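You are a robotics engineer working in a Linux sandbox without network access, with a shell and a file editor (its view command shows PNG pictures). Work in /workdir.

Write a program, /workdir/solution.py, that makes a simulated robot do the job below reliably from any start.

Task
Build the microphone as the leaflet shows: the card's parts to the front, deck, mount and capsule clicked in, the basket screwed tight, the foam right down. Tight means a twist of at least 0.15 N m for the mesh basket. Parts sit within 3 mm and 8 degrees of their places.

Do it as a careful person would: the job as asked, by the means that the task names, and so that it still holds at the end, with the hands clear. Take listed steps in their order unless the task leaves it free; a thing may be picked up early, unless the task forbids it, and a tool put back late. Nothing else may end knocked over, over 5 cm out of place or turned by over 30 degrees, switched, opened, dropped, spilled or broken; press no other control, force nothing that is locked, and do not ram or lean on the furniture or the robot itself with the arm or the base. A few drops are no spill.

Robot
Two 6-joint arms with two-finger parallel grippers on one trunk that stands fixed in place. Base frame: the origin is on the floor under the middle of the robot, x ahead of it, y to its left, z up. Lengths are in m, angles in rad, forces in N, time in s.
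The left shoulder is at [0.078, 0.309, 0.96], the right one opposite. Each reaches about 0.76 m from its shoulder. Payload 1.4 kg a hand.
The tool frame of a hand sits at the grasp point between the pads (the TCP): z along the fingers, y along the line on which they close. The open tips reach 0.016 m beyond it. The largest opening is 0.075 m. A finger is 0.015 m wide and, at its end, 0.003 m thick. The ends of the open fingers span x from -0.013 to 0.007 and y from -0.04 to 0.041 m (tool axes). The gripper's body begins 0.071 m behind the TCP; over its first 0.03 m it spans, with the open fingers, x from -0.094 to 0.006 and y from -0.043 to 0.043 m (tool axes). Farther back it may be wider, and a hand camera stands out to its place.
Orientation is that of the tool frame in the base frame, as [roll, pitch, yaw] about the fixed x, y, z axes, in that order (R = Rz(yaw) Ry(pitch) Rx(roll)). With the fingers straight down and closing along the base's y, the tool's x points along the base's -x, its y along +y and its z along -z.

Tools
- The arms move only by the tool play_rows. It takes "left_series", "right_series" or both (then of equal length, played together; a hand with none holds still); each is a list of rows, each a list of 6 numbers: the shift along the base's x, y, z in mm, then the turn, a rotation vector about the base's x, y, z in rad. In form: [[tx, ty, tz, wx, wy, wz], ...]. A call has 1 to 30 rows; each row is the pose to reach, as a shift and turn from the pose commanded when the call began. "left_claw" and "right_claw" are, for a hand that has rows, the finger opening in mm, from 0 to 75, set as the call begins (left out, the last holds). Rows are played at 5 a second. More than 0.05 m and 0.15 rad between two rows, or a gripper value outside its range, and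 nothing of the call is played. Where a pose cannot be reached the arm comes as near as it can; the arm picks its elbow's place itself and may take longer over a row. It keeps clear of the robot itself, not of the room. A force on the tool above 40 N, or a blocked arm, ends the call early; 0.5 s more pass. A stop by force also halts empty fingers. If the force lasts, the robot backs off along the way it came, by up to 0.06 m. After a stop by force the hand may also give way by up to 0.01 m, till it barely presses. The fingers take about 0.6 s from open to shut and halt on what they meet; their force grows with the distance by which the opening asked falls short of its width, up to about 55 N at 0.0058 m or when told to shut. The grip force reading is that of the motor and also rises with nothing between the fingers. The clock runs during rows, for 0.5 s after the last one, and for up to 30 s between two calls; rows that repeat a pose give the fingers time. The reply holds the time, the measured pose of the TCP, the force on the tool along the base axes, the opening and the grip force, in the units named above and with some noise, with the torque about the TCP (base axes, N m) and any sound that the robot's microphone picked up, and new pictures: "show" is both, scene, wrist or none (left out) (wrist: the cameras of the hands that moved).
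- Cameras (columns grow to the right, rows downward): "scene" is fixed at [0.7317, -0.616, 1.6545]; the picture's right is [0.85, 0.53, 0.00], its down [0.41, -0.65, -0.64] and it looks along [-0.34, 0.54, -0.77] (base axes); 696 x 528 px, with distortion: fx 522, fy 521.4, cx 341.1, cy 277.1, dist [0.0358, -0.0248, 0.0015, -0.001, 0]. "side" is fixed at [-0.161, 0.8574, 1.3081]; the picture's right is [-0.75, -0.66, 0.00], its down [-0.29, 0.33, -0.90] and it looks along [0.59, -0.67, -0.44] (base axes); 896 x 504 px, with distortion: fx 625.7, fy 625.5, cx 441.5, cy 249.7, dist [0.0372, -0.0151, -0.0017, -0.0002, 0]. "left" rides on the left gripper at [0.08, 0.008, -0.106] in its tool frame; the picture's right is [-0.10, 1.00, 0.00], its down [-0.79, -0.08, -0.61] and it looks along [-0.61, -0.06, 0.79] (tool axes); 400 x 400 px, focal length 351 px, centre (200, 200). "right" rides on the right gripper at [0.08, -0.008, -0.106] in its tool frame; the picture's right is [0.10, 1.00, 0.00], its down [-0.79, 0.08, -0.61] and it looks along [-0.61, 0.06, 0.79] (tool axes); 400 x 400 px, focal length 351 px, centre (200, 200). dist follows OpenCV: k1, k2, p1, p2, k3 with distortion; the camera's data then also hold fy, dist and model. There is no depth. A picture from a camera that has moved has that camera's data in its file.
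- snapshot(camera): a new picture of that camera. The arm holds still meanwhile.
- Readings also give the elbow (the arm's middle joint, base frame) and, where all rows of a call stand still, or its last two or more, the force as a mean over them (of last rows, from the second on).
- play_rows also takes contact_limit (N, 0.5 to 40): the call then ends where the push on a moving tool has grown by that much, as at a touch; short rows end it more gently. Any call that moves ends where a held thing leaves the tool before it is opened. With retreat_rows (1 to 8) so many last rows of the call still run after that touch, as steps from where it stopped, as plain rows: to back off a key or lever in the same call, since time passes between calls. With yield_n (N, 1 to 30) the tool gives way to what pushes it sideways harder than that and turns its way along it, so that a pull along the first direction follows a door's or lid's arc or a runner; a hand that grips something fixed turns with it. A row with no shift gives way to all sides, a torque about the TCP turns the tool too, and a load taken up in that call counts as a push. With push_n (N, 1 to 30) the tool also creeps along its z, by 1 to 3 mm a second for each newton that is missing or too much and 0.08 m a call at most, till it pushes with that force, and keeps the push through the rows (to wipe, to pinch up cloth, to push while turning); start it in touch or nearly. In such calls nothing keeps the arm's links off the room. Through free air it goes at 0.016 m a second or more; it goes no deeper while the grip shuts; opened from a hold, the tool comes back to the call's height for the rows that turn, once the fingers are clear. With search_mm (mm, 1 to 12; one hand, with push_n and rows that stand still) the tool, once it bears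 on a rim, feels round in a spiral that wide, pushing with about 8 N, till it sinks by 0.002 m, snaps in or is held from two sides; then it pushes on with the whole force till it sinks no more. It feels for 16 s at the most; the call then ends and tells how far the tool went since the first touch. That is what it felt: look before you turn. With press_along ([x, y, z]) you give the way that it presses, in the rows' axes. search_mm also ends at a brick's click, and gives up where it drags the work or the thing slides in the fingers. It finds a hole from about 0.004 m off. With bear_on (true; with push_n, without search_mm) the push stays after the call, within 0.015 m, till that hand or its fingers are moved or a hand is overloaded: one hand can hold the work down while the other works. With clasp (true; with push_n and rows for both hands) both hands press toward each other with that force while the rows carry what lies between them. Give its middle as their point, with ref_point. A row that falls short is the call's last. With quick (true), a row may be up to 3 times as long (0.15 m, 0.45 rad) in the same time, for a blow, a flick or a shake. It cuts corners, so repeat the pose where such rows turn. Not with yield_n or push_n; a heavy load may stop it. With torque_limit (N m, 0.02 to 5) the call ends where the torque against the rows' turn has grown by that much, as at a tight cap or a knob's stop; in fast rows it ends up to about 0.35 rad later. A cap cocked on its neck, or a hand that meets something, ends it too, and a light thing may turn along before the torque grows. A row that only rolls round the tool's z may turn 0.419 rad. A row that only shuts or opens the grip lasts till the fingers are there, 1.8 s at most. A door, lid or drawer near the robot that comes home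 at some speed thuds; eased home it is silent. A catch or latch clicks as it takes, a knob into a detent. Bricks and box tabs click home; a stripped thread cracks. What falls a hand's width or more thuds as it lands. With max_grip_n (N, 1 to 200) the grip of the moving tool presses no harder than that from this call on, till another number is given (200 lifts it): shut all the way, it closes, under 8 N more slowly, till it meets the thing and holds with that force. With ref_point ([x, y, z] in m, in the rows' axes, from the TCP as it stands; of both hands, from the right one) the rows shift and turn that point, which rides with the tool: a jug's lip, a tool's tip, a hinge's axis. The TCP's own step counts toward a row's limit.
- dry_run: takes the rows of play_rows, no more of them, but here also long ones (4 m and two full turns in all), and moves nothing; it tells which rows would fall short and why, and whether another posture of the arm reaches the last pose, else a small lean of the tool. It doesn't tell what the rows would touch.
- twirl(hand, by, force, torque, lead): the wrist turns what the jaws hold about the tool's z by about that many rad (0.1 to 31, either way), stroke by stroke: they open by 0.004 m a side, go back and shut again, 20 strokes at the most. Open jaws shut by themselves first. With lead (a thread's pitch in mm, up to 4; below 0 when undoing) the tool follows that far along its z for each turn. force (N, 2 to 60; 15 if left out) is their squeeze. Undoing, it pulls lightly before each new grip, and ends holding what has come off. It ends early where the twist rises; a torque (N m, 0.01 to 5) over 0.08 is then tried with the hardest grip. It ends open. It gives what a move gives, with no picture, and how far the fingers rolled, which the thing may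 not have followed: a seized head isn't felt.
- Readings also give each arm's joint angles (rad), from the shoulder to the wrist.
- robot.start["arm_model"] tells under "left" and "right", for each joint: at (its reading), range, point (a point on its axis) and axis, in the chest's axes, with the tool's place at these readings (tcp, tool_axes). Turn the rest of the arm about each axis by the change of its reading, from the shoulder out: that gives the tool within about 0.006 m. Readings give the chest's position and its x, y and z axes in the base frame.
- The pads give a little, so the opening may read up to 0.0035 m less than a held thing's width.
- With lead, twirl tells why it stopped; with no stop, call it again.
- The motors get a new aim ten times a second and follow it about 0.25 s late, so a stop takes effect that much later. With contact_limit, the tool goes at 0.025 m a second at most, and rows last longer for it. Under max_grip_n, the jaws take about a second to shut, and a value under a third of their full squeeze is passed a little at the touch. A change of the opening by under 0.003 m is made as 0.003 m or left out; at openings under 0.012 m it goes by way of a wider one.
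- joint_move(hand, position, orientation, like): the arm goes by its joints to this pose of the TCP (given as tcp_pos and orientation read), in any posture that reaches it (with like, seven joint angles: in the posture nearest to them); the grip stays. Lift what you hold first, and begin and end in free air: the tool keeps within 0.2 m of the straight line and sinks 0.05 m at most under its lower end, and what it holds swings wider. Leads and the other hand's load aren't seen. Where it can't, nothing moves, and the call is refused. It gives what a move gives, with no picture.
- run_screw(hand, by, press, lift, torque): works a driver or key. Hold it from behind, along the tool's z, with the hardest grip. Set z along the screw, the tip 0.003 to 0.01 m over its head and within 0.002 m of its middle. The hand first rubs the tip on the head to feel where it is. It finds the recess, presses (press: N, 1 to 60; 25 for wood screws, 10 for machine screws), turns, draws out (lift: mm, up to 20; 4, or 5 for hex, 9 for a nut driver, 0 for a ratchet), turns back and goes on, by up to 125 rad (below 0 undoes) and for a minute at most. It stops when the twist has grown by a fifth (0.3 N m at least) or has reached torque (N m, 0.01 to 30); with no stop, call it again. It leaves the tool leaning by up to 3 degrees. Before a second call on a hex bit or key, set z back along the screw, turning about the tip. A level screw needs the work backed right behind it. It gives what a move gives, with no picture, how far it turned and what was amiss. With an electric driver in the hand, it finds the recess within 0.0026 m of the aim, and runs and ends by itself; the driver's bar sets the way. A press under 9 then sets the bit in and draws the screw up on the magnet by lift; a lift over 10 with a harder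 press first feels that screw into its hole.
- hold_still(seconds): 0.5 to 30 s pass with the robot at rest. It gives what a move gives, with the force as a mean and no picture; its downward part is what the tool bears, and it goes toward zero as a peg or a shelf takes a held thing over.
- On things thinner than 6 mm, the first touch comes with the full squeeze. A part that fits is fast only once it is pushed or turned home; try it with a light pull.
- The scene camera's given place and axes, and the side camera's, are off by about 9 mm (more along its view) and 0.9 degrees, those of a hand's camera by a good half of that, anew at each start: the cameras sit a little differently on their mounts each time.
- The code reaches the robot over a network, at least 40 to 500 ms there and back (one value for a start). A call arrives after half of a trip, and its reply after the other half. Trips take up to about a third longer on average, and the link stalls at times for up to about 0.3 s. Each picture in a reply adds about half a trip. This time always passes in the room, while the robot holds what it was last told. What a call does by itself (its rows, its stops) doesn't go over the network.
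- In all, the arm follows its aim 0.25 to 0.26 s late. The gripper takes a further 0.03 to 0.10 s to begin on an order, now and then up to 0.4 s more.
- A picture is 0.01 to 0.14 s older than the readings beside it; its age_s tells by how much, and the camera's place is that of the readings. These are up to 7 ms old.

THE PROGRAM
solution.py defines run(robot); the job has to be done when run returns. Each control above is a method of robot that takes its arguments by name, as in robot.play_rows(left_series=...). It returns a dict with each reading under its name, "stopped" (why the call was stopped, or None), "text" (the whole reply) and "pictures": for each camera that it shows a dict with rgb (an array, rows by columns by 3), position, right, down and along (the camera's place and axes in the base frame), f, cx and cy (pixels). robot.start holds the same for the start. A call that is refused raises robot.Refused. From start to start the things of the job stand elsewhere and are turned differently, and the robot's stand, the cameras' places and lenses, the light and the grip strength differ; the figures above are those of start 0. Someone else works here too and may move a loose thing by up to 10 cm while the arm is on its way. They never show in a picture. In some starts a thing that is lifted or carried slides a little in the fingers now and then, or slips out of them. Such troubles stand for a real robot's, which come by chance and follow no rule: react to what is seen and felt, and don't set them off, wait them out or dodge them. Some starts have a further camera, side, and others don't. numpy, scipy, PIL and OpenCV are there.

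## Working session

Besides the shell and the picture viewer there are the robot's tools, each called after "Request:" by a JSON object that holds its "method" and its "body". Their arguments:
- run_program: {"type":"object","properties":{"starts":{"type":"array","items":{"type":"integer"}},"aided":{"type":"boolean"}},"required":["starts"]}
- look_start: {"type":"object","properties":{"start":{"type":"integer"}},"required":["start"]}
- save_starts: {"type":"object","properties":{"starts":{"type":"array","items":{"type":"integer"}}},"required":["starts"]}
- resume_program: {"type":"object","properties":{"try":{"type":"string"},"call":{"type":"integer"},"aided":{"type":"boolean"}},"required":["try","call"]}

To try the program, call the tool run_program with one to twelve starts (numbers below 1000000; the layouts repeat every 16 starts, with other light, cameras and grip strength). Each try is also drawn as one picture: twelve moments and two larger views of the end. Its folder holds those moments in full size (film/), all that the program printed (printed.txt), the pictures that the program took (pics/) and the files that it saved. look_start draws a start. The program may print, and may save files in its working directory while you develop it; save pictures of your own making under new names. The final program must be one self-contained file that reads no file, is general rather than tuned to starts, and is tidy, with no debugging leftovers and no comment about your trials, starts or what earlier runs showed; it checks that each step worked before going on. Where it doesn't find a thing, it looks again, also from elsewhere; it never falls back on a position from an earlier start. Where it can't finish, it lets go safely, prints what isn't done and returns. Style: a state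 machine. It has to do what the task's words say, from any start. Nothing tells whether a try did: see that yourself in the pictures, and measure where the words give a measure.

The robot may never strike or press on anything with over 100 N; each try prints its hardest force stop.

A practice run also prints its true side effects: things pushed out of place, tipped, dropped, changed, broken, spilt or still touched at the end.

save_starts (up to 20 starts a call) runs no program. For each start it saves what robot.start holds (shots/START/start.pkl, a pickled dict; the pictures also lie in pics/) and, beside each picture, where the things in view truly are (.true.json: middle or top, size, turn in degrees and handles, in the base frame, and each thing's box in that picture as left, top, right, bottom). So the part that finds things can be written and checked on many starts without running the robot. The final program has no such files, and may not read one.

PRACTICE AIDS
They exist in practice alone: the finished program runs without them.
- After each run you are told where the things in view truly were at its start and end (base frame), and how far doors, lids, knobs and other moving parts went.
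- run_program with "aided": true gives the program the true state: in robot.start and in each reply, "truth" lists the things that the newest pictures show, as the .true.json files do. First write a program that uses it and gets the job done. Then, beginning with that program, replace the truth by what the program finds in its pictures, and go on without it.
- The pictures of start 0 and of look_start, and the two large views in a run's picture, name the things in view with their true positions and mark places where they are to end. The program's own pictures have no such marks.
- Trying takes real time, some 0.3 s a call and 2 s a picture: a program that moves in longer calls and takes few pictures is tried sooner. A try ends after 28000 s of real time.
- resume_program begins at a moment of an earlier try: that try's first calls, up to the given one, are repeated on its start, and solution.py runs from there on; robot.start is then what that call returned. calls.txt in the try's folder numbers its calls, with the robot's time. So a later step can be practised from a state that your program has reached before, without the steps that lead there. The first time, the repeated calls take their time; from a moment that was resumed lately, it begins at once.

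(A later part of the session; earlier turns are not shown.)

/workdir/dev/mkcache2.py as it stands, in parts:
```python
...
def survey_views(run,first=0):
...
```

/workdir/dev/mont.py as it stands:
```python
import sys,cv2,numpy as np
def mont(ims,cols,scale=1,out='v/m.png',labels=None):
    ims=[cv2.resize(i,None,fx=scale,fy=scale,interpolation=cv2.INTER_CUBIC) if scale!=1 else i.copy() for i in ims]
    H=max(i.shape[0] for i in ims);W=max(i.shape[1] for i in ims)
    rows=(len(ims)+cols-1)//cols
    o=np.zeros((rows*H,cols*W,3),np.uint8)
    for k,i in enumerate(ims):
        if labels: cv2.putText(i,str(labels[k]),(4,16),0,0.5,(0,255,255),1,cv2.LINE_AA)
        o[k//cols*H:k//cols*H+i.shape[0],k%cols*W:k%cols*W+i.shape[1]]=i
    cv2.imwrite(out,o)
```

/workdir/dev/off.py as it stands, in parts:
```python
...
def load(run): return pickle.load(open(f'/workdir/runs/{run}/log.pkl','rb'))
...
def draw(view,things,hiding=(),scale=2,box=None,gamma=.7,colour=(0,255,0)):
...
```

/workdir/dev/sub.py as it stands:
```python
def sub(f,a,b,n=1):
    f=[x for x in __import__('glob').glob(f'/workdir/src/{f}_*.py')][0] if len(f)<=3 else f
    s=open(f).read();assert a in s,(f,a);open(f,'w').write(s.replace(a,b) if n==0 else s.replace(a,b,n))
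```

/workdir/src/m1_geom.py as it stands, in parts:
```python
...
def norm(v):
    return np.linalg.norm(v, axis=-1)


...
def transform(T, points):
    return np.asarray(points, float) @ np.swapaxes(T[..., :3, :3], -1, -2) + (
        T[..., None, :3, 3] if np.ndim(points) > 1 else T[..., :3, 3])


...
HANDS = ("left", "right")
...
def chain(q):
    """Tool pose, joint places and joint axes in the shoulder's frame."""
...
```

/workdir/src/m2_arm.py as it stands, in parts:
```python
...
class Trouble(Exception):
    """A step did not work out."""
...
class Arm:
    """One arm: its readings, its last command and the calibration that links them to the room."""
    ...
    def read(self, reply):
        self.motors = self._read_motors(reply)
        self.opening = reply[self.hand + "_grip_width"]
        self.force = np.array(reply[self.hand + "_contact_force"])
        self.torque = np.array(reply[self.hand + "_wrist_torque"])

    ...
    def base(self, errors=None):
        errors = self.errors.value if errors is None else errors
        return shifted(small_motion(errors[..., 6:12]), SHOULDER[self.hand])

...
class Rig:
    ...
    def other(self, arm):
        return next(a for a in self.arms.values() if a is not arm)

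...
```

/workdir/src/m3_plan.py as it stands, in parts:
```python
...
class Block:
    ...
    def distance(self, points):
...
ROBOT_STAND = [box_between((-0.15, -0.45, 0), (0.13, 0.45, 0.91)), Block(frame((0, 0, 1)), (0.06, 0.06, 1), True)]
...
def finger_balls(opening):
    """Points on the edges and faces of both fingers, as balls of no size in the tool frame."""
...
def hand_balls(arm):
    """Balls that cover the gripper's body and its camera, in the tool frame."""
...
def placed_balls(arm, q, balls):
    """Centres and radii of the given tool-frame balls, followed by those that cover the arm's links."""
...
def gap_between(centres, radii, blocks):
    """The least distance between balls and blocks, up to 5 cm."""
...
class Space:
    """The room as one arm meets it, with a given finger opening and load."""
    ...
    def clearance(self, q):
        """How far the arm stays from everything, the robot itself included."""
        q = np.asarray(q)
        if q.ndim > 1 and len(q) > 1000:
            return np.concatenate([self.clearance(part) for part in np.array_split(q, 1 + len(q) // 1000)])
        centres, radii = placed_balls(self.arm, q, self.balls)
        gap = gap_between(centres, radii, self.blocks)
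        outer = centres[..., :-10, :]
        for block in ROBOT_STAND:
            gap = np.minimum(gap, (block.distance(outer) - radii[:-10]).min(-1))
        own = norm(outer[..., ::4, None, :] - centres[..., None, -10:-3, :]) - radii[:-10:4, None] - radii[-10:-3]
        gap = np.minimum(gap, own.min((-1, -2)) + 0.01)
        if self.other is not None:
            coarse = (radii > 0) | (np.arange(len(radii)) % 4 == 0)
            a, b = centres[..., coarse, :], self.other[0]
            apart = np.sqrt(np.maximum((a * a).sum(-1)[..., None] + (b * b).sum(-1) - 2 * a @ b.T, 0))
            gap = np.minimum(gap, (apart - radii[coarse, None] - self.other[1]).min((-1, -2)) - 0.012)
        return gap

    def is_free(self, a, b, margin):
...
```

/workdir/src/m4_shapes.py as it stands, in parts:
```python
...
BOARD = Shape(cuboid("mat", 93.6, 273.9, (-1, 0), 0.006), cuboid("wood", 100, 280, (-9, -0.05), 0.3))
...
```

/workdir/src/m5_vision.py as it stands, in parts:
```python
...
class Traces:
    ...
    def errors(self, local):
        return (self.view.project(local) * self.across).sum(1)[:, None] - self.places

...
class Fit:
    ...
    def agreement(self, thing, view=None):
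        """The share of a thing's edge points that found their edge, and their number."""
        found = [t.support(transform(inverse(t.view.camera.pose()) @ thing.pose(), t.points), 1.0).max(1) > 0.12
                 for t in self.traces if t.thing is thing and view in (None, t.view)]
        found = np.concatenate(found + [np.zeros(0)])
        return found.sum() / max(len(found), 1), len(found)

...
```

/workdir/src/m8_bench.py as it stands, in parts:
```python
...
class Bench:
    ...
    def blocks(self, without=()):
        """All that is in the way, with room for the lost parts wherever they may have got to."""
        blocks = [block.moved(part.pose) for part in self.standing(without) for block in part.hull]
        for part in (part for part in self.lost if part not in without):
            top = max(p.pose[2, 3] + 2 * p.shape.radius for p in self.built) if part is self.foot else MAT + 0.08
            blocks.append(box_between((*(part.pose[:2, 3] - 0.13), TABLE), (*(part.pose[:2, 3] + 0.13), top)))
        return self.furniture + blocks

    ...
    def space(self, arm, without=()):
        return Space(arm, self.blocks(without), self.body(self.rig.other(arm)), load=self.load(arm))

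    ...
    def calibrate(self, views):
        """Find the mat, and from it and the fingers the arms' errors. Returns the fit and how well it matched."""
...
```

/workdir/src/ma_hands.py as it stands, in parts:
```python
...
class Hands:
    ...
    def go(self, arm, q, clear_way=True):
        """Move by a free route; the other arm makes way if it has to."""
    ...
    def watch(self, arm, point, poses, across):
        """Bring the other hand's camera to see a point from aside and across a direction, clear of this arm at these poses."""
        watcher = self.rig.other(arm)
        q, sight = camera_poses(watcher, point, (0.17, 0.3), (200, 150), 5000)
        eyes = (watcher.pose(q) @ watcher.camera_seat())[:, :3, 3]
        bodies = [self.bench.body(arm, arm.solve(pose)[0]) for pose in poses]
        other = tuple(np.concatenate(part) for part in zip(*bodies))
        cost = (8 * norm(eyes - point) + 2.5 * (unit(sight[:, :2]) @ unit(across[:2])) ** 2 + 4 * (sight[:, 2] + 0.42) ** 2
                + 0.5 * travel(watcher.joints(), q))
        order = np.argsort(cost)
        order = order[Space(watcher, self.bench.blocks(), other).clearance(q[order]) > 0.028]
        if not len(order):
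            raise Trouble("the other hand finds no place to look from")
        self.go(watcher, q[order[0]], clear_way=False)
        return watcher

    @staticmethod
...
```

```bash
cd /workdir && cat src/m9_choose.py; cat dev/mem.py; python3 dev/sum.py 044_start32 044_start41 044_start42 044_start44
```

```text
# ----------------------------------------------------------------------------- choosing holds

LOOKING_OPENING, SPARE_OPENING, RELEASE_OPENING = 0.018, 0.007, 0.008
STANDOFF, LIFT, HOVER = 0.05, 0.04, 0.012
STROKE_STEP, STROKE_OPENING, TAMPING_OPENING = 0.1, 0.014, 0.008
MOST_GIVE = 0.115


def backed_off(tools, distance):
    """Tool poses drawn away from a part, half upward and half backward."""
    return shifted(tools, unit(Z - tools[..., :3, 2]) * distance)


def lean(tools):
    """How far the fingers point away from straight down."""
    return np.arccos(np.clip(-tools[..., 2, 2], -1, 1))


class Transfer(NamedTuple):
    """An arm, a hold on a part, and where the part goes with it: to a goal on the mat, or else home.

    The hold is given for the part after one of its turns. With through it can press the part right in.
    """
    cost: float
    arm: Arm
    hold: np.ndarray
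    width: float
    goal: np.ndarray = None
    turn: np.ndarray = np.eye(4)
    through: bool = False


def cheapest(moves):
    return min((move for move in moves if np.isfinite(move.cost)), key=lambda move: move.cost, default=None)


class Chooser:
    """Finds the arm and the hold for a part's next move; a part in a hand keeps both.

    With daring it uses up so many of the safety margins round the things and at the ends of the joints' ranges.
    """

    def __init__(self, bench, part, daring=0):
        self.bench, self.part, self.blocks = bench, part, bench.blocks([part])
        self.bystanders = bench.bystanders(part)
        self.holder = bench.holder(part)
        self.arms, self.holds = list(bench.rig.arms.values()), part.holds
        self.least_gap = (-0.003 if self.holder else 0.0008) - 0.0025 * daring
        self.least_room = (0.02 if self.holder else 0.08) / (1 + daring)
        if self.holder:
            self.arms = [self.holder]
            self.holds = Holds(inverse(self.holder.grip)[None], np.array([self.holder.opening]), np.zeros(1))

    def _rate(self, arm, stages, wanted):
        """What it costs to pass through the stages, each a table of tool poses by hold with the fingers' play."""
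        solved = [arm.solve(tools) for tools, _ in stages]
        room = np.min([room for _, room in solved], 0)
        failures = self.bench.failures_near(arm, stages[0][0])
        usable = wanted & (room > self.least_room) & (failures < 3)
        gap, berth = np.full((2, *room.shape), 0.02)
        for (q, _), (_, play) in zip(solved, stages):
            for width in np.unique(self.holds.widths):
                rows = usable & (self.holds.widths == width)
                if rows.any():
                    space = Space(arm, self.blocks, opening=min(width + play, WIDE_OPEN))
                    gap[rows] = np.minimum(gap[rows], space.clearance(q[rows]))
                    rows &= gap > self.least_gap
                    berth[rows] = np.minimum(berth[rows], space.gap(q[rows], self.bystanders))
            usable &= gap > self.least_gap
        cramp = 0.002 / (np.maximum(gap, 0) + 0.002) - 2000 * np.minimum(gap, 0) + 0.01 / np.maximum(berth, 0.001)
        return np.where(usable, 0.12 / np.maximum(room, 0.02) + cramp + 4 * failures, np.inf)

    def _give(self, arm, tools, force):
        """How far the arm gives under a force along the part's axis, as a share of what the robot puts up with."""
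        if not force:
            return np.zeros(tools.shape[:-2])
        return force * compliance(arm.solve(tools)[0], inverse(self.holds.poses)[:, :3, 3]) / MOST_GIVE

    def resting(self, arm, poses, wanted=True):
        """Costs of taking the part up from these poses, or of putting it down there, by pose and hold."""
        tools = poses[:, None] @ self.holds.poses
        stages = [(tools, SPARE_OPENING), (backed_off(tools, 0.012), SPARE_OPENING),
                  (backed_off(tools, 0.028), SPARE_OPENING), (backed_off(tools, STANDOFF), LOOKING_OPENING),
                  (shifted(tools, Z * LIFT), 0)]
        give = self._give(arm, tools, 1.15 * self.part.weight)
        return self._rate(arm, stages, wanted & (give < 1)) + self.holds.penalties + 0.5 * (1 + tools[..., 2, 2]) + 2 * give ** 2

    def taking(self, arm):
        return np.zeros(1) if self.holder else self.resting(arm, self.part.pose[None])[0]

    def homing(self, arm, turns, wanted=True):
        """Costs of bringing the part to its home, by turn and hold, and which of them can press it right in."""
        part = self.part
        tools = (part.home() @ turns)[:, None] @ self.holds.poses
        upright = wanted & ((turns[:, None] @ self.holds.poses)[..., 2, 3] > part.shape.centre[2] - 0.014)
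        give, costs = self._give(arm, tools, part.click), []
        for rise, allowed in ((0, upright & (lean(tools) < (0.55 if part.click else 0.75))), (part.engaged, upright)):
            low = shifted(tools, Z * rise)
            stages = [(low, 0), (low, RELEASE_OPENING), (backed_off(low, 0.04), RELEASE_OPENING),
                      (shifted(tools, Z * (part.mouths[0] + HOVER)), 0)]
            costs.append(self._rate(arm, stages, allowed) + 1.5 * np.minimum(lean(tools), 0.8) ** 2)
        through = np.isfinite(costs[0])
        return np.where(through, costs[0] + 1.5 * give ** 2, costs[1] + 5), through

    def straight_home(self, turns=None):
        turns, moves = self.part.turns if turns is None else turns, []
        for arm in self.arms:
            taking = self.taking(arm)
            costs, through = self.homing(arm, turns, np.isfinite(taking))
            turn, hold = np.unravel_index((costs + taking).argmin(), costs.shape)
            moves.append(Transfer(costs[turn, hold] + taking[hold], arm, turns[turn] @ self.holds.poses[hold],
                                  self.holds.widths[hold], None, turns[turn], through[turn, hold]))
        return cheapest(moves)

    def to_one_of(self, poses, costs):
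        """The cheapest way to put the part down in one of these poses, which have costs of their own."""
        moves = []
        for arm in self.arms if len(poses) else ():
            taking = self.taking(arm)
            total = self.resting(arm, poses, np.isfinite(taking) & np.isfinite(costs)[:, None]) + taking + costs[:, None]
            goal, hold = np.unravel_index(total.argmin(), total.shape)
            moves.append(Transfer(total[goal, hold], arm, self.holds.poses[hold], self.holds.widths[hold], poses[goal]))
        return cheapest(moves)

    def room_at(self, poses):
        """How far the part would stay from the things round it, in each of these poses on the mat."""
        raised = np.maximum(transform(poses, self.part.skin), [-1, -1, MAT + 0.004])
        return np.min([block.distance(raised).min(-1) for block in self.blocks if block.top() > MAT + 0.003], 0)

    def spots(self):
        """The part's ways of lying, each at a few places on the mat that are well apart and have room for it."""
        x, y = grid(np.linspace(-0.06, 0.06, 5), np.linspace(-0.24, 0.24, 25))
        places = frame(transform(self.bench.board, np.c_[x, y, 0 * x]))
        chosen = []
        for attitude in attitudes(self.part, self.part.rests):
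            options = places @ attitude
            corners = transform(inverse(self.bench.board) @ options, self.part.skin)
            merit = np.minimum(self.room_at(options), 0.04) - 0.1 * norm(places[:, :2, 3] - (0.35, 0))
            merit[(self.room_at(options) < 0.012) | (np.abs(corners[..., :2]) > MAT_HALF).any((1, 2))] = -np.inf
            for _ in range(8):
                if np.isfinite(merit.max()):
                    chosen.append(options[merit.argmax()])
                    merit[norm(options[:, :3, 3] - chosen[-1][:3, 3]) < 0.05] = -np.inf
        return np.reshape(chosen, (-1, 4, 4))

    def by_way_of_the_mat(self):
        """A move to a pose on the mat from which the part can go straight home, or else to a roomier one."""
        part, poses = self.part, self.spots()
        if not part.round:
            poses = (poses[:, None] @ part.turns).reshape(-1, 4, 4)
        onward = 30 + 10 * norm(poses[:, :2, 3] - (0.35, 0))
        for arm in self.arms if len(poses) else ():
            homing = self.homing(arm, part.turns)[0].min(0)
            onward = np.minimum(onward, (self.resting(arm, poses, np.isfinite(homing)) + homing).min(1))
        return self.to_one_of(poses, onward + 2.0 * (poses[:, 2, 2] > 0.9) * (part.shape is MOUNT))

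    def putting_down(self):
        """A move of the held part to a near place on the mat."""
        poses = (self.spots()[:, None] @ self.part.turns).reshape(-1, 4, 4)
        return self.to_one_of(poses, 5 * norm(poses[:, :3, 3] - self.holder.pose()[:3, 3]))

    def next_move(self):
        return self.straight_home() or self.by_way_of_the_mat()

    def tamping(self):
        """The arm and the tool pose that have the fingertips' front edges on the middle of the part's top."""
        part, options = self.part, []
        azimuth, tilt = grid(ALL_ROUND if part.round else ACROSS_WIDTH, np.radians(np.arange(15, 61, 5)))
        top = part.shape.corners[:, 2].max()
        tools = part.pose @ hold_poses(azimuth, tilt, TIP_HALF * np.cos(tilt), top + TIP_HALF * np.sin(tilt))
        for arm in self.arms:
            q, room = arm.solve(shifted(tools, Z * np.array([0.03, 0, -part.rise()])[:, None, None]))
            gaps = Space(arm, self.blocks, opening=TAMPING_OPENING).clearance(q.reshape(-1, 6)).reshape(room.shape)
            costs = np.where((room.min(0) > 0.05) & (gaps.min(0) > 0.001), tilt + 0.05 / room.min(0), np.inf)
            options.append((costs.min(), arm, tools[costs.argmin()]))
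        cost, arm, tool = min(options, key=lambda option: option[0])
        if np.isinf(cost):
            raise Trouble(f"no hand can push the {part.name}")
        return arm, tool

    def screwing_stroke(self):
        """The arm and the tool poses, relative to the part's place, for the longest clockwise stroke round it."""
        place, best = self.part.pose[:3, 3], (0.5, None, None)
        for arm, tilt in itertools.product(self.arms, np.radians(np.arange(15, 46, 5))):
            azimuths = heading(place - SHOULDER[arm.hand]) + np.arange(12, -13, -1) * STROKE_STEP
            tilts = np.full(len(azimuths), tilt)
            holds = hold_poses(azimuths, tilts, 0.013 * np.tan(tilts - 0.2), 0.027)
            q, room = arm.solve(shifted(holds, place))
            gaps = Space(arm, self.blocks, opening=self.holds.widths[0] + STROKE_OPENING).clearance(q)
            calm = np.abs(np.gradient(q[:, 1:4], axis=0)).max(1) < 0.65 * STROKE_STEP
            runs = itertools.groupby(range(len(q)), (calm & (room > 0.18) & (gaps > 0.01)).__getitem__)
            run = max((list(run) for usable, run in runs if usable), key=len, default=[])
            if len(run) > 3:
                best = max(best, (len(run) * STROKE_STEP - 1.3 * tilt + 1.2, arm, holds[run]), key=lambda option: option[0])
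        return best[1:]

    def _awkwardness(self, poses):
        """How badly the foot would stand in these poses, for the arms' reach and for room."""
        far = norm(poses[..., None, :2, 3] - np.array([SHOULDER[hand][:2] for hand in HANDS]))
        return 25 * far.max(-1) + 10 * far.min(-1) + 25 * np.maximum(0.03 - self.room_at(poses), 0)

    def _rehearse(self, foot_pose):
        """How many parts would have no way home, with the foot in this pose."""
        parts, stuck = self.bench.parts, 0
        poses = [part.pose for part in parts]
        self.part.pose = foot_pose
        for part in parts[1:]:
            move = Chooser(self.bench, part).next_move()
            stuck += 1 if move is None else 0.3 * (move.cost > 30)
            part.pose = part.home()
        for part, pose in zip(parts, poses):
            part.pose = pose
        return stuck

    def building_site(self):
        """The pose of the foot at which the arms work best: near them, and turned to suit the way the card lies."""
        yaw = -np.pi / 2 if self.bench.parts[1].pose[2, 2] > 0.9 else np.pi / 2
        x, y = grid(np.linspace(-0.035, 0.035, 6), np.linspace(-0.1, 0.1, 15))
        poses = self.bench.board @ frame(np.c_[x, y, 0 * x], about(Z, yaw))
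        poses = poses[self.room_at(poses) > 0.009]
        poses = np.vstack([poses, frame(self.part.pose[None, :3, 3], self.bench.board[:3, :3] @ about(Z, yaw))])
        tried = []
        for pose in distinct(poses[np.argsort(self._awkwardness(poses))], self.part.turns, ORIGIN, 0.025, 1, 5):
            tried.append((self._rehearse(pose), pose))
            if not tried[-1][0]:
                break
        return min(tried, key=lambda option: option[0])[1]

    def toward(self, site):
        """A move of the foot that brings it nearer to a pose; None if it is near enough or no move helps."""
        def remoteness(poses):
            return 40 * norm(poses[..., :2, 3] - site[:2, 3]) + 4 * np.abs(heading((inverse(site) @ poses)[..., :2, 0]))

        x, y, yaw = grid((-0.02, 0, 0.02), (-0.03, 0, 0.03), np.radians(np.arange(-120, 121, 15)))
        poses = nudged(site, np.c_[x, y, 0 * x, 0 * x, 0 * x, yaw])
        gains = remoteness(self.part.pose) - remoteness(poses)
        roomy = (self.room_at(poses) > 0.009) | ((x == 0) & (y == 0))
        on_board = (np.abs(transform(inverse(self.bench.board), poses[:, :3, 3])[:, 0]) < 0.045) | ((x == 0) & (y == 0))
        return self.to_one_of(poses, np.where((gains > 0.8) & roomy & on_board, -gains, np.inf))
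"""peak memory and processor time by function, in a replay"""
exec(open('/workdir/dev/replay.py').read().split("if __name__")[0])
import tracemalloc,collections
PEAK=collections.defaultdict(float);TIME=collections.defaultdict(float);tracemalloc.start();DRAW[0]=False
def meter(cls,name):
    f=getattr(cls,name)
    def g(*a,**k):
        tracemalloc.reset_peak();b=tracemalloc.get_traced_memory()[0];t=time.process_time()
        try: return f(*a,**k)
        finally: PEAK[name]=max(PEAK[name],(tracemalloc.get_traced_memory()[1]-b)/1e6);TIME[name]+=time.process_time()-t
    setattr(cls,name,g)
for c,ns in ((Hands,'watch'),(Space,'route'),(Chooser,'_rate room_at screwing_stroke'),(Bench,'calibrate examine'),(Finder,'__init__ find find_leaflet devices'),(Scout,'overview cover tell_ends')):
    for n in ns.split(): meter(c,n)
JOB[0]=job=Job(Replay(sys.argv[1]));TRUE.update(truth(job.robot.start));play(job,State.SURVEY)
for k in PEAK: print(k,f'{PEAK[k]:.0f} MB {TIME[k]:.0f} s')
044_start32 99 
  31 foot: r10w37>mat [43 MOVED mesh basket [-1. 7. 0.]] 
  54 card: r90w32>mat [71 MOVED circuit card [-2. 1. 0.]] r70w32*
044_start41 108 
  33 foot: l30w37>mat [52 MOVED mesh basket [0. 2. 0.]] 
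  63 card: r80w32>mat r80w32*
044_start42 97 
  32 foot: r20w37>mat 
  56 card: r70w32>mat [75 MOVED circuit card [ 2. -1. 0.]] r70w32*
044_start44 111 
  33 foot: r30w37>mat [46 MOVED mesh basket [ 0. -2. 0.]] 
  54 card: r70w32>mat r80w32* [85 STOP stopped in row 6 (right hand): the held thing left the tool; the comma] [86 TROUBLE a move ended early (stopped in row 6 (right hand): the held thing left] find(card agr0.70 err[15.6  4.5  0. ]) r70w32*
```

```bash
cd /workdir && grep -n "OUT\|TROUBLE" runs/044_start46/trace.txt runs/044_start47/trace.txt | cut -c1-220; cat > /tmp/b.py <<'EOF'
exec(open('/workdir/dev/off.py').read())
np.set_printoptions(precision=0,suppress=True,linewidth=190)
for f in sorted(glob.glob('/workdir/runs/04[34]*/log.pkl')+glob.glob('/workdir/runs/038*/log.pkl')):
    d=pickle.load(open(f,'rb'));arms={h:Arm(h,d['start']) for h in HANDS};rows=[]
    for i,l in enumerate(d['log']):
        r=l['reply']
        for h,a in arms.items():
            a.read(r)
            if h+'_series' not in l['args']: continue
            a.errors.value[:]=0
            balls=np.vstack([finger_balls(a.opening),hand_balls(a)]);c,rad=placed_balls(a,a.motors,balls)
            g=[b.distance(c)-rad for b in ROBOT_STAND]
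            rows.append((min(g[0][-6:].min(),g[1][-6:].min()),i,h,g[0][-6:].min(),g[1][-6:].min(),g[0][:-10].min(),g[1][:-10].min(),"body" in r['text'] and 'out of reach' in r['text']))
    rows.sort()
    print(f.split('/')[-2],*[f"{x[1]}{x[2][0]}{np.array(x[3:7])*1e3}{'!'*x[7]}" for x in rows[:2]+[x for x in rows[2:] if x[7]]])
EOF
python3 /tmp/b.py
```

```text
runs/044_start46/trace.txt:34:88 OUT out of reach, approached as far as the arm can: row 3 (row 3: the arm would meet the robot's body; short by 0.004 m and 0.07 rad)
runs/044_start46/trace.txt:35:89 TROUBLE a move ended early (out of reach)
runs/044_start46/trace.txt:41:93 OUT out of reach, approached as far as the arm can: row 9 (row 9: the arm would meet the robot's body; short by 0.006 m and 0.0 rad)
runs/044_start46/trace.txt:42:94 TROUBLE a move ended early (out of reach)
runs/044_start46/trace.txt:48:98 OUT out of reach, approached as far as the arm can: row 9 (row 9: the arm would meet the robot's body; short by 0.005 m and 0.0 rad)
runs/044_start46/trace.txt:49:99 TROUBLE a move ended early (out of reach)
runs/044_start47/trace.txt:42:96 TROUBLE the tube is not where it was expected
runs/044_start47/trace.txt:54:140 OUT out of reach, approached as far as the arm can: row 1 (row 1: the arm would meet the other arm; short by 0.004 m and 0.017 rad)
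runs/044_start47/trace.txt:55:141 TROUBLE a move ended early (out of reach)
runs/044_start47/trace.txt:204:626 TROUBLE a move ended early (stopped in row 5 (right hand): the held thing left the tool; the commanded pose is now the measured one)
038_start2 331r[ 65. 101. 105. 148.] 333r[ 65. 101. 105. 148.]
038_start3 104l[122.  47.  52.  60.] 116l[122.  47.  52.  60.] 271r[106. 177.  25. 173.]!
038_start4 527l[187.  58. 132.  87.] 542l[188.  59. 134.  88.]
038_start8 16l[215. 100. 170. 220.] 17l[215. 100. 170. 220.]
043_start0 162l[214. 137. 104. 140.] 148l[214. 138. 104. 140.]
043_start5 277r[196. 102.  90. 138.] 279r[197. 103.  91. 138.]
043_start6 107r[135.  63.  73.  77.] 102r[135.  64.  73.  77.]
043_start8 358r[105.  32.  44. 127.] 241l[174.  40.  56.  96.]
044_start33 109l[133. 121. 164. 203.] 108l[127. 131. 176. 229.]
044_start39 152l[152. 113. 173. 222.] 143l[156. 119. 197. 242.]
044_start45 162l[ 87.  67.  91. 155.] 160l[ 87.  68.  91. 155.]
044_start46 97l[ 22.  10.  18. 155.]! 92l[ 23.  10.  19. 154.]! 87l[ 20.  10.  17. 153.]!
044_start47 181r[ 88.  43.  39. 103.] 166r[ 89.  43.  39. 103.]
044_start5 136l[ 74. 128. 130. 191.] 134l[ 74. 128. 130. 191.]
```

```bash
cd /workdir && sed -n 36,64p runs/044_start47/trace.txt | cut -c1-200; cat > /tmp/b.py <<'EOF'
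exec(open('/workdir/dev/off.py').read())
np.set_printoptions(precision=0,suppress=True,linewidth=190)
for f in sorted(glob.glob('/workdir/runs/04[34]*/log.pkl')+glob.glob('/workdir/runs/038*/log.pkl')):
    d=pickle.load(open(f,'rb'));arms={h:Arm(h,d['start']) for h in HANDS};rows=[]
    for i,l in enumerate(d['log']):
        r=l['reply'];B=[]
        for h,a in arms.items():
            a.read(r);a.errors.value[:]=0
            B.append(placed_balls(a,a.motors,np.vstack([finger_balls(a.opening)[::4],hand_balls(a)])))
        G=norm(B[0][0][:,None]-B[1][0])-B[0][1][:,None]-B[1][1];k=np.unravel_index(G.argmin(),G.shape)
        rows.append((G.min(),i,k[0]-len(B[0][1]),k[1]-len(B[1][1]),"other arm" in r['text']))
    rows.sort()
    print(f.split('/')[-2],*[f"{x[1]}:{x[0]*1e3:.0f}({x[2]},{x[3]}){'!'*x[4]}" for x in rows[:2]+[x for x in rows[2:] if x[4]]])
EOF
python3 /tmp/b.py
```

```text
93 NEXT_PART card t294
93 CHOOSE tube t294
93   move left cost3.3 w46 lean40 through=True goal=None
93 TAKE tube t294
95 MOVED body tube [54. 19.  0.]
96   ex  tube 1/32/222 d[ 1.1  1.4  0.  -0.   0.   0.1] 
96 TROUBLE the tube is not where it was expected
96 RECOVER tube t305
99 LOCATE tube t315
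110   find tube agr0.96 odds1.54 n18727 at[558.3 365.8 799.6] up[ 0. -0. 10.] err[  7.3 -14.2  -0.4]
110 CHOOSE tube t349
110   move left cost4.8 w46 lean30 through=True goal=None
110 TAKE tube t349
116   ex  tube 97/91/202 d[-0.4  0.1 -0.   0.   0.   0.2] 
127   taken w44.9/45.8 dev[ 0.  -0.  -0.1]
128 INSERT tube t400
131   ex  tube 95/95/327 85/91/632 92/82/24 d[-1.9 -2.3 -0.6  1.6 -0.9  0.8] off[-2.7 -4.3 87.2][-2.3  1.2 -0. ] TRUE xy[-2.  1.] z135 yaw-28 tilt1
136   ex  tube 91/95/327 84/90/615 90/81/20 d[-0.3 -0.4 -0.3  0.3 -0.4  0.2] off[ 0.  -0.8 84.4][-0.4 -0.3  0. ] TRUE xy[ 1. -1.] z132 yaw-28 tilt2
140 OUT out of reach, approached as far as the arm can: row 1 (row 1: the arm would meet the other arm; short by 0.004 m and 0.017 rad)
141 TROUBLE a move ended early (out of reach)
141 RECOVER tube t438
143   ex  tube 89/97/225 d[-2.7 -0.6 -1.4  0.4 -2.3  0.2] off[ 1.4 -3.2 84.5][-2.6 -1.2  0. ] TRUE xy[ 1. -1.] z132 yaw-27 tilt2
144 LOCATE tube t443
144 CHOOSE tube t443
144   move left cost5.1 w45 lean35 through=True goal=None
144 TAKE tube t443
144 INSERT tube t443
149   ex  tube 91/93/306 85/89/744 88/83/154 d[ 2.9  0.2  1.1 -0.3  2.1 -0.1] off[-0.6 -2.9 85.2][-1.3 -0.9  0. ] TRUE xy[-3.  1.] z131 yaw-147 tilt4
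154   ex  tube 90/93/313 85/89/746 85/82/156 d[-0.   0.3 -0.  -0.  -0.  -0.3] off[ 0.2  0.8 82.9][0.5 0.4 0. ] TRUE xy[ 0. -1.] z130 yaw-148 tilt2
038_start2 258:33(-1,-46) 225:33(-1,-46)
038_start3 99:17(-46,-18) 100:17(-46,-18)
038_start4 550:37(-46,-38) 195:39(-37,-39)
038_start8 136:65(-37,-39) 135:67(-57,-34)
043_start0 346:47(-60,-85) 345:47(-60,-85)
043_start5 200:117(-49,-15) 199:117(-49,-15)
043_start6 619:40(-72,-38) 221:42(-15,-46)
043_start8 702:42(-46,-38) 310:46(-48,-18)
044_start33 249:38(-21,-48) 166:45(-42,-80)
044_start39 524:44(-37,-15) 529:45(-37,-15)
044_start45 577:46(-42,-48) 363:54(-86,-46)
044_start46 238:42(-49,-80) 566:42(-48,-38)
044_start47 658:36(-35,-38) 420:42(-87,-85) 139:57(-17,-48)!
044_start5 232:44(-21,-48) 231:47(-16,-48)
```

```bash
cd /workdir && cat > /tmp/b.py <<'EOF'
exec(open('/workdir/dev/off.py').read())
np.set_printoptions(precision=0,suppress=True,linewidth=190)
def show(run,i):
    d=load(run);arms={h:Arm(h,d['start']) for h in HANDS};l=d['log'][i];r=l['reply'];P=[]
    print(run,i,{k:(np.array(v)[0] if 'series' in k else v) for k,v in l['args'].items()})
    for h,a in arms.items():
        a.read(r);a.errors.value[:]=0;T,pl,_=chain(a.motors);pl=transform(a.base(),pl);T=a.base()@T
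        print(' ',h,'q',np.round(a.motors,2).tolist(),'tcp',T[:3,3]*1e3,'x',T[:3,0]*10,'z',T[:3,2]*10,'open',round(a.opening*1e3),'joints',*(pl[2:]*1e3),'cam',(T@a.mount)[:3,3]*1e3)
for i in (135,136,137,138,139): show('044_start47',i)
show('038_start3',99)
EOF
python3 /tmp/b.py; grep -n "def chain" -B14 -A22 src/m1_geom.py
```

```text
044_start47 135 {'show': 'wrist', 'left_series': array([0., 0., 0., 0., 0., 0.]), 'right_series': array([0., 0., 0., 0., 0., 0.])}
  left q [-0.89, 0.57, 1.32, 1.15, -0.57, 1.82] tcp [437.  33. 976.] x [8. 4. 5.] z [ 5.  3. -8.] open 45 joints [ 161.  174. 1183.] [ 320.  -21. 1165.] [ 325.  -28. 1091.] [ 325.  -28. 1091.] cam [ 451.   26. 1109.]
  right q [0.27, 0.47, 1.27, 1.19, -0.67, -1.82] tcp [ 476. -111.  989.] x [ 6. -6. -5.] z [-0.  6. -8.] open 75 joints [ 195. -262. 1195.] [ 438. -195. 1212.] [ 453. -191. 1140.] [ 453. -191. 1140.] cam [ 528. -227. 1030.]
044_start47 136 {'left_series': array([ 6., -1.,  1.,  0., -0.,  0.])}
  left q [-0.89, 0.57, 1.32, 1.15, -0.57, 1.82] tcp [437.  34. 976.] x [8. 4. 5.] z [ 5.  3. -8.] open 45 joints [ 162.  175. 1183.] [ 320.  -21. 1165.] [ 325.  -27. 1092.] [ 325.  -27. 1092.] cam [ 451.   26. 1109.]
  right q [0.27, 0.48, 1.27, 1.19, -0.67, -1.82] tcp [ 476. -111.  989.] x [ 6. -6. -5.] z [-0.  6. -8.] open 75 joints [ 196. -262. 1195.] [ 438. -195. 1213.] [ 453. -191. 1140.] [ 453. -191. 1140.] cam [ 528. -227. 1030.]
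044_start47 137 {'left_series': array([ 4., -5., -3., -0.,  0., -0.])}
  left q [-0.89, 0.57, 1.32, 1.15, -0.57, 1.82] tcp [437.  33. 976.] x [8. 4. 5.] z [ 5.  3. -8.] open 45 joints [ 161.  174. 1183.] [ 320.  -21. 1165.] [ 325.  -28. 1092.] [ 325.  -28. 1092.] cam [ 450.   26. 1109.]
  right q [0.27, 0.48, 1.27, 1.19, -0.68, -1.82] tcp [ 476. -111.  989.] x [ 6. -6. -5.] z [-0.  6. -8.] open 75 joints [ 196. -262. 1195.] [ 438. -195. 1212.] [ 453. -191. 1140.] [ 453. -191. 1140.] cam [ 528. -227. 1030.]
044_start47 138 {'left_series': array([ 7., -2.,  1.,  0., -0.,  0.])}
  left q [-0.89, 0.57, 1.31, 1.15, -0.57, 1.82] tcp [437.  33. 977.] x [8. 4. 5.] z [ 5.  3. -8.] open 45 joints [ 162.  174. 1183.] [ 320.  -21. 1165.] [ 325.  -28. 1092.] [ 325.  -28. 1092.] cam [ 451.   26. 1110.]
  right q [0.27, 0.48, 1.27, 1.19, -0.68, -1.82] tcp [ 476. -111.  989.] x [ 6. -6. -5.] z [-0.  6. -8.] open 75 joints [ 196. -262. 1195.] [ 438. -195. 1212.] [ 453. -191. 1140.] [ 453. -191. 1140.] cam [ 528. -227. 1030.]
044_start47 139 {'left_series': array([ 7., -2.,  0.,  0., -0.,  0.])}
  left q [-0.89, 0.57, 1.31, 1.15, -0.57, 1.82] tcp [437.  33. 976.] x [8. 4. 5.] z [ 5.  3. -8.] open 45 joints [ 162.  174. 1183.] [ 320.  -22. 1165.] [ 325.  -28. 1092.] [ 325.  -28. 1092.] cam [ 450.   26. 1110.]
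  right q [0.27, 0.48, 1.27, 1.19, -0.68, -1.82] tcp [ 476. -111.  989.] x [ 6. -6. -5.] z [-0.  6. -8.] open 75 joints [ 196. -262. 1195.] [ 438. -195. 1212.] [ 453. -191. 1140.] [ 453. -191. 1140.] cam [ 528. -227. 1030.]
038_start3 99 {'right_series': array([-0., -1., 16.,  0., -0.,  0.])}
  left q [-1.26, -0.04, 2.18, 0.56, -0.77, -0.03] tcp [259.  58. 947.] x [-3.  8. -4.] z [ 8. -1. -7.] open 75 joints [  63.  290. 1224.] [ 137.   63. 1141.] [ 147.   33. 1074.] [ 147.   33. 1074.] cam [159. 136. 986.]
  right q [0.8, 0.35, 1.42, 0.93, -0.08, -0.23] tcp [355.   6. 983.] x [-4. -8. -4.] z [ 2.  4. -9.] open 45 joints [ 137. -221. 1208.] [ 312.  -41. 1219.] [ 334.  -18. 1152.] [ 334.  -18. 1152.] cam [ 300.  -97. 1045.]
118-
119-# ----------------------------------------------------------------------------- kinematics
120-
121-HANDS = ("left", "right")
122-SHOULDER = {"left": np.array([0.06, 0.3, 0.96]), "right": np.array([0.06, -0.3, 0.96])}
123-JOINT_SIGN = {"left": np.array([-1., 1, 1, 1, -1, -1]), "right": np.ones(6)}
124-SHOULDER_REACH, UPPER_ARM, WRIST_LINK = 0.02, 0.264, 0.074
125-FOREARM = np.array([0.245, 0, 0.06])
126-WRIST_TO_TCP = np.array([0.044, 0, 0.1663])
127-FINGERS_DOWN = np.diag([-1., 1, -1])
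128-JOINT_LOW = np.array([-2.3, -1.4, 0.42, -1.47, -1.35, -1.99])
129-JOINT_HIGH = np.array([2.3, 1.95, 2.92, 1.47, 1.35, 1.99])
130-
131-
132:def chain(q):
133-    """Tool pose, joint places and joint axes in the shoulder's frame."""
134-    q = np.asarray(q, float)
135-    R1 = about(Z, q[..., 0])
136-    pitch = np.cumsum(q[..., 1:4], -1) - np.array([0, 0.5, 1]) * np.pi
137-    R2, R3, R4 = np.moveaxis(R1[..., None, :, :] @ about(Y, pitch), -3, 0)
138-    p2 = R1[..., 0] * SHOULDER_REACH
139-    p3 = p2 + R2[..., 2] * UPPER_ARM
140-    p4 = p3 + R3 @ FOREARM
141-    p5 = p4 - R4[..., 2] * WRIST_LINK
142-    R = R4 @ about(X, -q[..., 4]) @ about(Z, -q[..., 5]) @ FINGERS_DOWN
143-    places = np.stack([0 * p2, p2, p3, p4, p5, p5], -2)
144-    axes = np.stack([R1[..., 2], R1[..., 1], R1[..., 1], R1[..., 1], -R4[..., 0], R[..., 2]], -2)
145-    return frame(p5 + R @ WRIST_TO_TCP, R), places, axes
146-
147-
148-def jacobian(q, point=ORIGIN):
149-    """Shift of a point of the tool, and its turn, for each joint's turn."""
150-    tool, places, axes = chain(q)
151-    lever = (tool[..., :3, 3] + (tool[..., :3, :3] @ np.asarray(point)[..., None])[..., 0])[..., None, :] - places
152-    return np.swapaxes(np.concatenate([np.cross(axes, lever), axes], -1), -1, -2)
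153-
154-
```

```bash
cd /workdir && cat > /tmp/e.py <<'EOF'
exec(open('dev/sub.py').read())
sub('m3','''        if q.ndim > 1 and len(q) > 1000:
            return np.concatenate([self.clearance(part) for part in np.array_split(q, 1 + len(q) // 1000)])
        centres, radii = placed_balls(self.arm, q, self.balls)
        gap = gap_between(centres, radii, self.blocks)
        outer = centres[..., :-10, :]
        for block in ROBOT_STAND:
            gap = np.minimum(gap, (block.distance(outer) - radii[:-10]).min(-1))
        own = norm(outer[..., ::4, None, :] - centres[..., None, -10:-3, :]) - radii[:-10:4, None] - radii[-10:-3]
        gap = np.minimum(gap, own.min((-1, -2)) + 0.01)
        if self.other is not None:
            coarse = (radii > 0) | (np.arange(len(radii)) % 4 == 0)
            a, b = centres[..., coarse, :], self.other[0]
            apart = np.sqrt(np.maximum((a * a).sum(-1)[..., None] + (b * b).sum(-1) - 2 * a @ b.T, 0))
            gap = np.minimum(gap, (apart - radii[coarse, None] - self.other[1]).min((-1, -2)) - 0.012)
        return gap
''','''        if len(q) > 300:
            return np.concatenate([self.clearance(part) for part in np.array_split(q, 1 + len(q) // 300)])
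        centres, radii = placed_balls(self.arm, q, self.balls)
        coarse = (radii > 0) | (np.arange(len(radii)) % 4 == 0)
        outer, sizes = centres[:, coarse], radii[coarse]
        beyond_elbow = np.r_[:len(sizes) - 10, -6:0]
        own = norm(centres[:, :-10:4, None] - centres[:, None, -10:-3]) - radii[:-10:4, None] - radii[-10:-3]
        gaps = [gap_between(centres, radii, self.blocks), own.min((1, 2)) + 0.01,
                *((block.distance(outer[:, beyond_elbow]) - sizes[beyond_elbow]).min(1) - 0.025 for block in ROBOT_STAND)]
        if self.other is not None:
            apart = cdist(outer.reshape(-1, 3), self.other[0]) - self.other[1]
            gaps.append((apart.min(1).reshape(-1, len(sizes)) - sizes).min(1) - 0.012)
        return np.min(gaps, 0)
''')
sub('ma','''        order = np.argsort(cost)
        order = order[Space(watcher, self.bench.blocks(), other).clearance(q[order]) > 0.028]
        if not len(order):
            raise Trouble("the other hand finds no place to look from")
        self.go(watcher, q[order[0]], clear_way=False)
        return watcher
''','''        space = Space(watcher, self.bench.blocks(), other)
        for rows in np.array_split(np.argsort(cost), 1 + len(q) // 200):
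            gaps = space.clearance(q[rows])
            if np.any(gaps > 0.028):
                self.go(watcher, q[rows[np.where(gaps > 0.028, cost[rows] - 15 * gaps, np.inf).argmin()]], clear_way=False)
                return watcher
        raise Trouble("the other hand finds no place to look from")
''')
EOF
python3 /tmp/e.py; sed -n 1,22p src/m1_geom.py; grep -n "clearance(" src/*.py | cut -c1-170; cat dev/t14.py
```

```text
"""Builds the microphone kit with two arms, guided by the cameras on their hands.

The arms are first calibrated against the kit's mat. Every part is found, and later followed in the hand and
on the microphone, by fitting its shape to the pictures. The state machine that runs the job is the class Job.
"""
import collections
import copy
import enum
import functools
import itertools
import re
from typing import NamedTuple

import cv2
import numpy as np
from scipy.ndimage import gaussian_filter
from scipy.sparse.csgraph import dijkstra
from scipy.spatial import ConvexHull
from scipy.stats.qmc import Halton

# ----------------------------------------------------------------------------- rigid motions

src/m3_plan.py:112:    def clearance(self, q):
src/m3_plan.py:116:            return np.concatenate([self.clearance(part) for part in np.array_split(q, 1 + len(q) // 300)])
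src/m3_plan.py:132:        gaps = self.clearance(a + (b - a) * t[:, None])
src/m3_plan.py:143:        return exits[self.clearance(exits) > min(self.clearance(q[None])[0] - 0.002, 0.012)]
src/m3_plan.py:153:        vias = vias[self.clearance(vias) > margin + 0.003]
src/m9_choose.py:68:                    gap[rows] = np.minimum(gap[rows], space.clearance(q[rows]))
src/m9_choose.py:175:            gaps = Space(arm, self.blocks, opening=TAMPING_OPENING).clearance(q.reshape(-1, 6)).reshape(room.shape)
src/m9_choose.py:191:            gaps = Space(arm, self.blocks, opening=self.holds.widths[0] + STROKE_OPENING).clearance(q)
src/ma_hands.py:48:        if Space(arm, self.bench.blocks(), opening=min(opening, WIDE_OPEN)).clearance(arm.joints()[None])[0] < 0.003:
src/ma_hands.py:73:            gaps = space.clearance(q[rows])
src/ma_hands.py:92:        gaps = np.array([Space(arm, self.bench.blocks([part]), opening=min(width + spare, WIDE_OPEN)).clearance(q).min()
src/mb_scout.py:48:            cost = roll - 3 * sight @ unit([0.3, -side, -1.1]) + 10 * (self.bench.space(arm).clearance(q) < 0.03)
src/mb_scout.py:59:            q = q[self.bench.space(arm).clearance(q) > 0.03]
src/mb_scout.py:135:                worth = -(sight @ end[:3, 2]) / norm(eyes - target) * open_ * (Space(arm, blocks).clearance(q) > 0.025)
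# planner check on the found poses
exec(open('dev/off.py').read())
class R: pass
def setup(k):
    c=cached(SURVEYS[k]);r=R();r.start=pickle.load(open(f'shots/{k}/start.pkl','rb'));rig=Rig(r);bench=Bench(rig);F=pickle.load(open(f'cache/found{k}.pkl','rb'));bench.board=c['board']
    for p in bench.parts: p.pose=F[p.name]
    bench.furniture=[TABLE_TOP,*(b.moved(bench.board) for b in BOARD_HULL),*(Block(*b) for b in F['dev']),*(b.moved(F['leaflet']) for b in LEAFLET_HULL)]
    return bench
def plan_all(k,stop=None,bench=None):
    bench=bench or setup(k);t=time.time();foot=bench.foot;out=[f'{k:2d} foot']
    site=Chooser(bench,foot).building_site()
    for _ in range(5):
        plan=Chooser(bench,foot).toward(site)
        if not plan: break
        out.append(f'{plan.arm.hand[0]}{np.degrees(lean(plan.hold)):.0f}');foot.pose=plan.goal
    out.append(str(np.r_[foot.pose[:2,3]*100,heading(foot.pose[:2,0])*57.3].round().astype(int)))
    for p in bench.parts[1:]:
        if p.name==stop: print(' '.join(out));return bench,p
        out.append(p.name[:4]+('' if abs(p.pose[2,2])>.9 else '_'))
        for _ in range(5):
            for daring in range(3):
                plan=Chooser(bench,p,daring).next_move()
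                if plan: break
            if not plan: out.append('-----');break
            s='!'*daring+f'{plan.arm.hand[0]}{np.degrees(lean(plan.hold)):.0f}'
            if plan.goal is None: out.append(s+('' if plan.through else '*'));break
            out.append(f'[{s}]');p.pose=plan.goal
        p.pose=p.home();bench.built.append(p)
    print(' '.join(out),round(time.time()-t),flush=True)
if __name__=='__main__':
    for k in eval(sys.argv[1]): plan_all(k)
```

```bash
cd /workdir && sed -i 's/^from scipy.spatial import ConvexHull$/from scipy.spatial import ConvexHull\nfrom scipy.spatial.distance import cdist/' src/m1_geom.py && export OMP_NUM_THREADS=1; (python3 dev/t14.py "range(0,16,2)" > /tmp/l0 & python3 dev/t14.py "range(1,16,2)" > /tmp/l1; wait); sort -n /tmp/l0 /tmp/l1
```

```text
 0 foot r0 r20 [ 47 -15  92] card_ [r90] r70* tube r40 deck r40* moun r30 caps r20 bask_ [r120] l90* foam r30 21
 1 foot l40 [48  0 89] card_ [l110] l90* tube l30 deck l30 moun l30 caps r30 bask_ !!r90* foam r40 46
 2 foot r20 l20 [ 40   0 -90] card l20 tube_ l70* deck l20 moun l20 caps_ r90* bask r30 foam r30 4
 3 foot l20 [ 36  -1 -90] card l20 tube r20 deck l10 moun_ l80* caps_ r90* bask r30 foam r30 6
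 4 foot r0 [ 38 -15 -90] card r10* tube r30 deck r20 moun r10 caps_ r70* bask r20 foam r20 5
 5 foot l40 r30 [46  4 90] card_ l90* tube_ l60* deck l20 moun l20 caps_ r70* bask_ l60* foam r40 3
 6 foot l20 [ 41   1 -89] card l20 tube l20 deck l20 moun l20 caps_ [r105] l90* bask r30 foam r30 16
 7 foot r40 [50 -4 93] card_ l80* tube r30 deck l40* moun_ [l100] l90* caps r30 bask_ [r70] r50* foam r30 22
 8 foot r0 r10 [ 40 -15  89] card_ [r60] r70* tube r40 deck r30 moun r20 caps_ [r67] r60* bask r20 foam r30 16
 9 foot l30 [40 -8 92] card_ [r80] r80* tube l30 deck l20 moun_ l60* caps r20 bask_ r60* foam r30 8
10 foot r20 [45 -8 90] card_ [r70] r70* tube l40 deck l30 moun_ [l70] l60* caps r20 bask r30 foam r30 17
11 foot l20 [45 -1 91] card_ [l110] l80* tube l30 deck l20 moun l30 caps r30 bask r30 foam r30 9
12 foot r30 [ 48 -11  91] card_ [r70] r70* tube l40 deck l40* moun_ l90* caps r20 bask_ [r120] l90* foam r30 14
13 foot l20 [39  0 90] card_ [l100] l80* tube_ l50* deck l20 moun l20 caps r20 bask_ [r110] r80* foam l30 20
14 foot r10 [36 -7 89] card_ [l60] l80* tube r20 deck l20 moun r20 caps r20 bask_ r60* foam r20 8
15 foot l20 [ 42   2 -92] card l20 tube l40 deck l20 moun_ l80* caps_ [r105] r50* bask_ [r110] r80* foam r30 26
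```

```bash
cd /workdir && cat > /tmp/c.py <<'EOF'
exec(open('/workdir/dev/mkcache2.py').read())
b,V,T=survey_views('044_start39');fit,ag=b.calibrate(V)
board=[t.thing for t in fit.traces if t.thing.shape is BOARD][0]
for v in V: print(v.stance.arm.hand[0],[f'{fit.agreement(t,v)[0]:.2f}' for t in (board,*v.fingers)],end=' ')
print(b.tint)
mont([draw(v,[board,*v.fingers],scale=1) for v in V],4,0.9,'/tmp/m.png')
EOF
OMP_NUM_THREADS=1 python3 /tmp/c.py
```

```text
l ['0.67', '0.77', '0.72'] r ['0.22', '0.00', '0.00'] l ['0.63', '0.75', '0.72'] l ['0.65', '0.59', '0.72'] l ['0.87', '0.75', '0.73'] l ['0.73', '0.74', '0.71'] l ['0.56', '0.76', '0.65'] r ['0.00', '0.00', '0.00'] r ['0.00', '0.00', '0.00'] r ['0.21', '0.00', '0.00'] r ['0.09', '0.00', '0.00'] r ['0.00', '0.00', '0.00'] {'left': array([125., 101.,  98.]), 'right': array([124.,  86.,  86.])}
```

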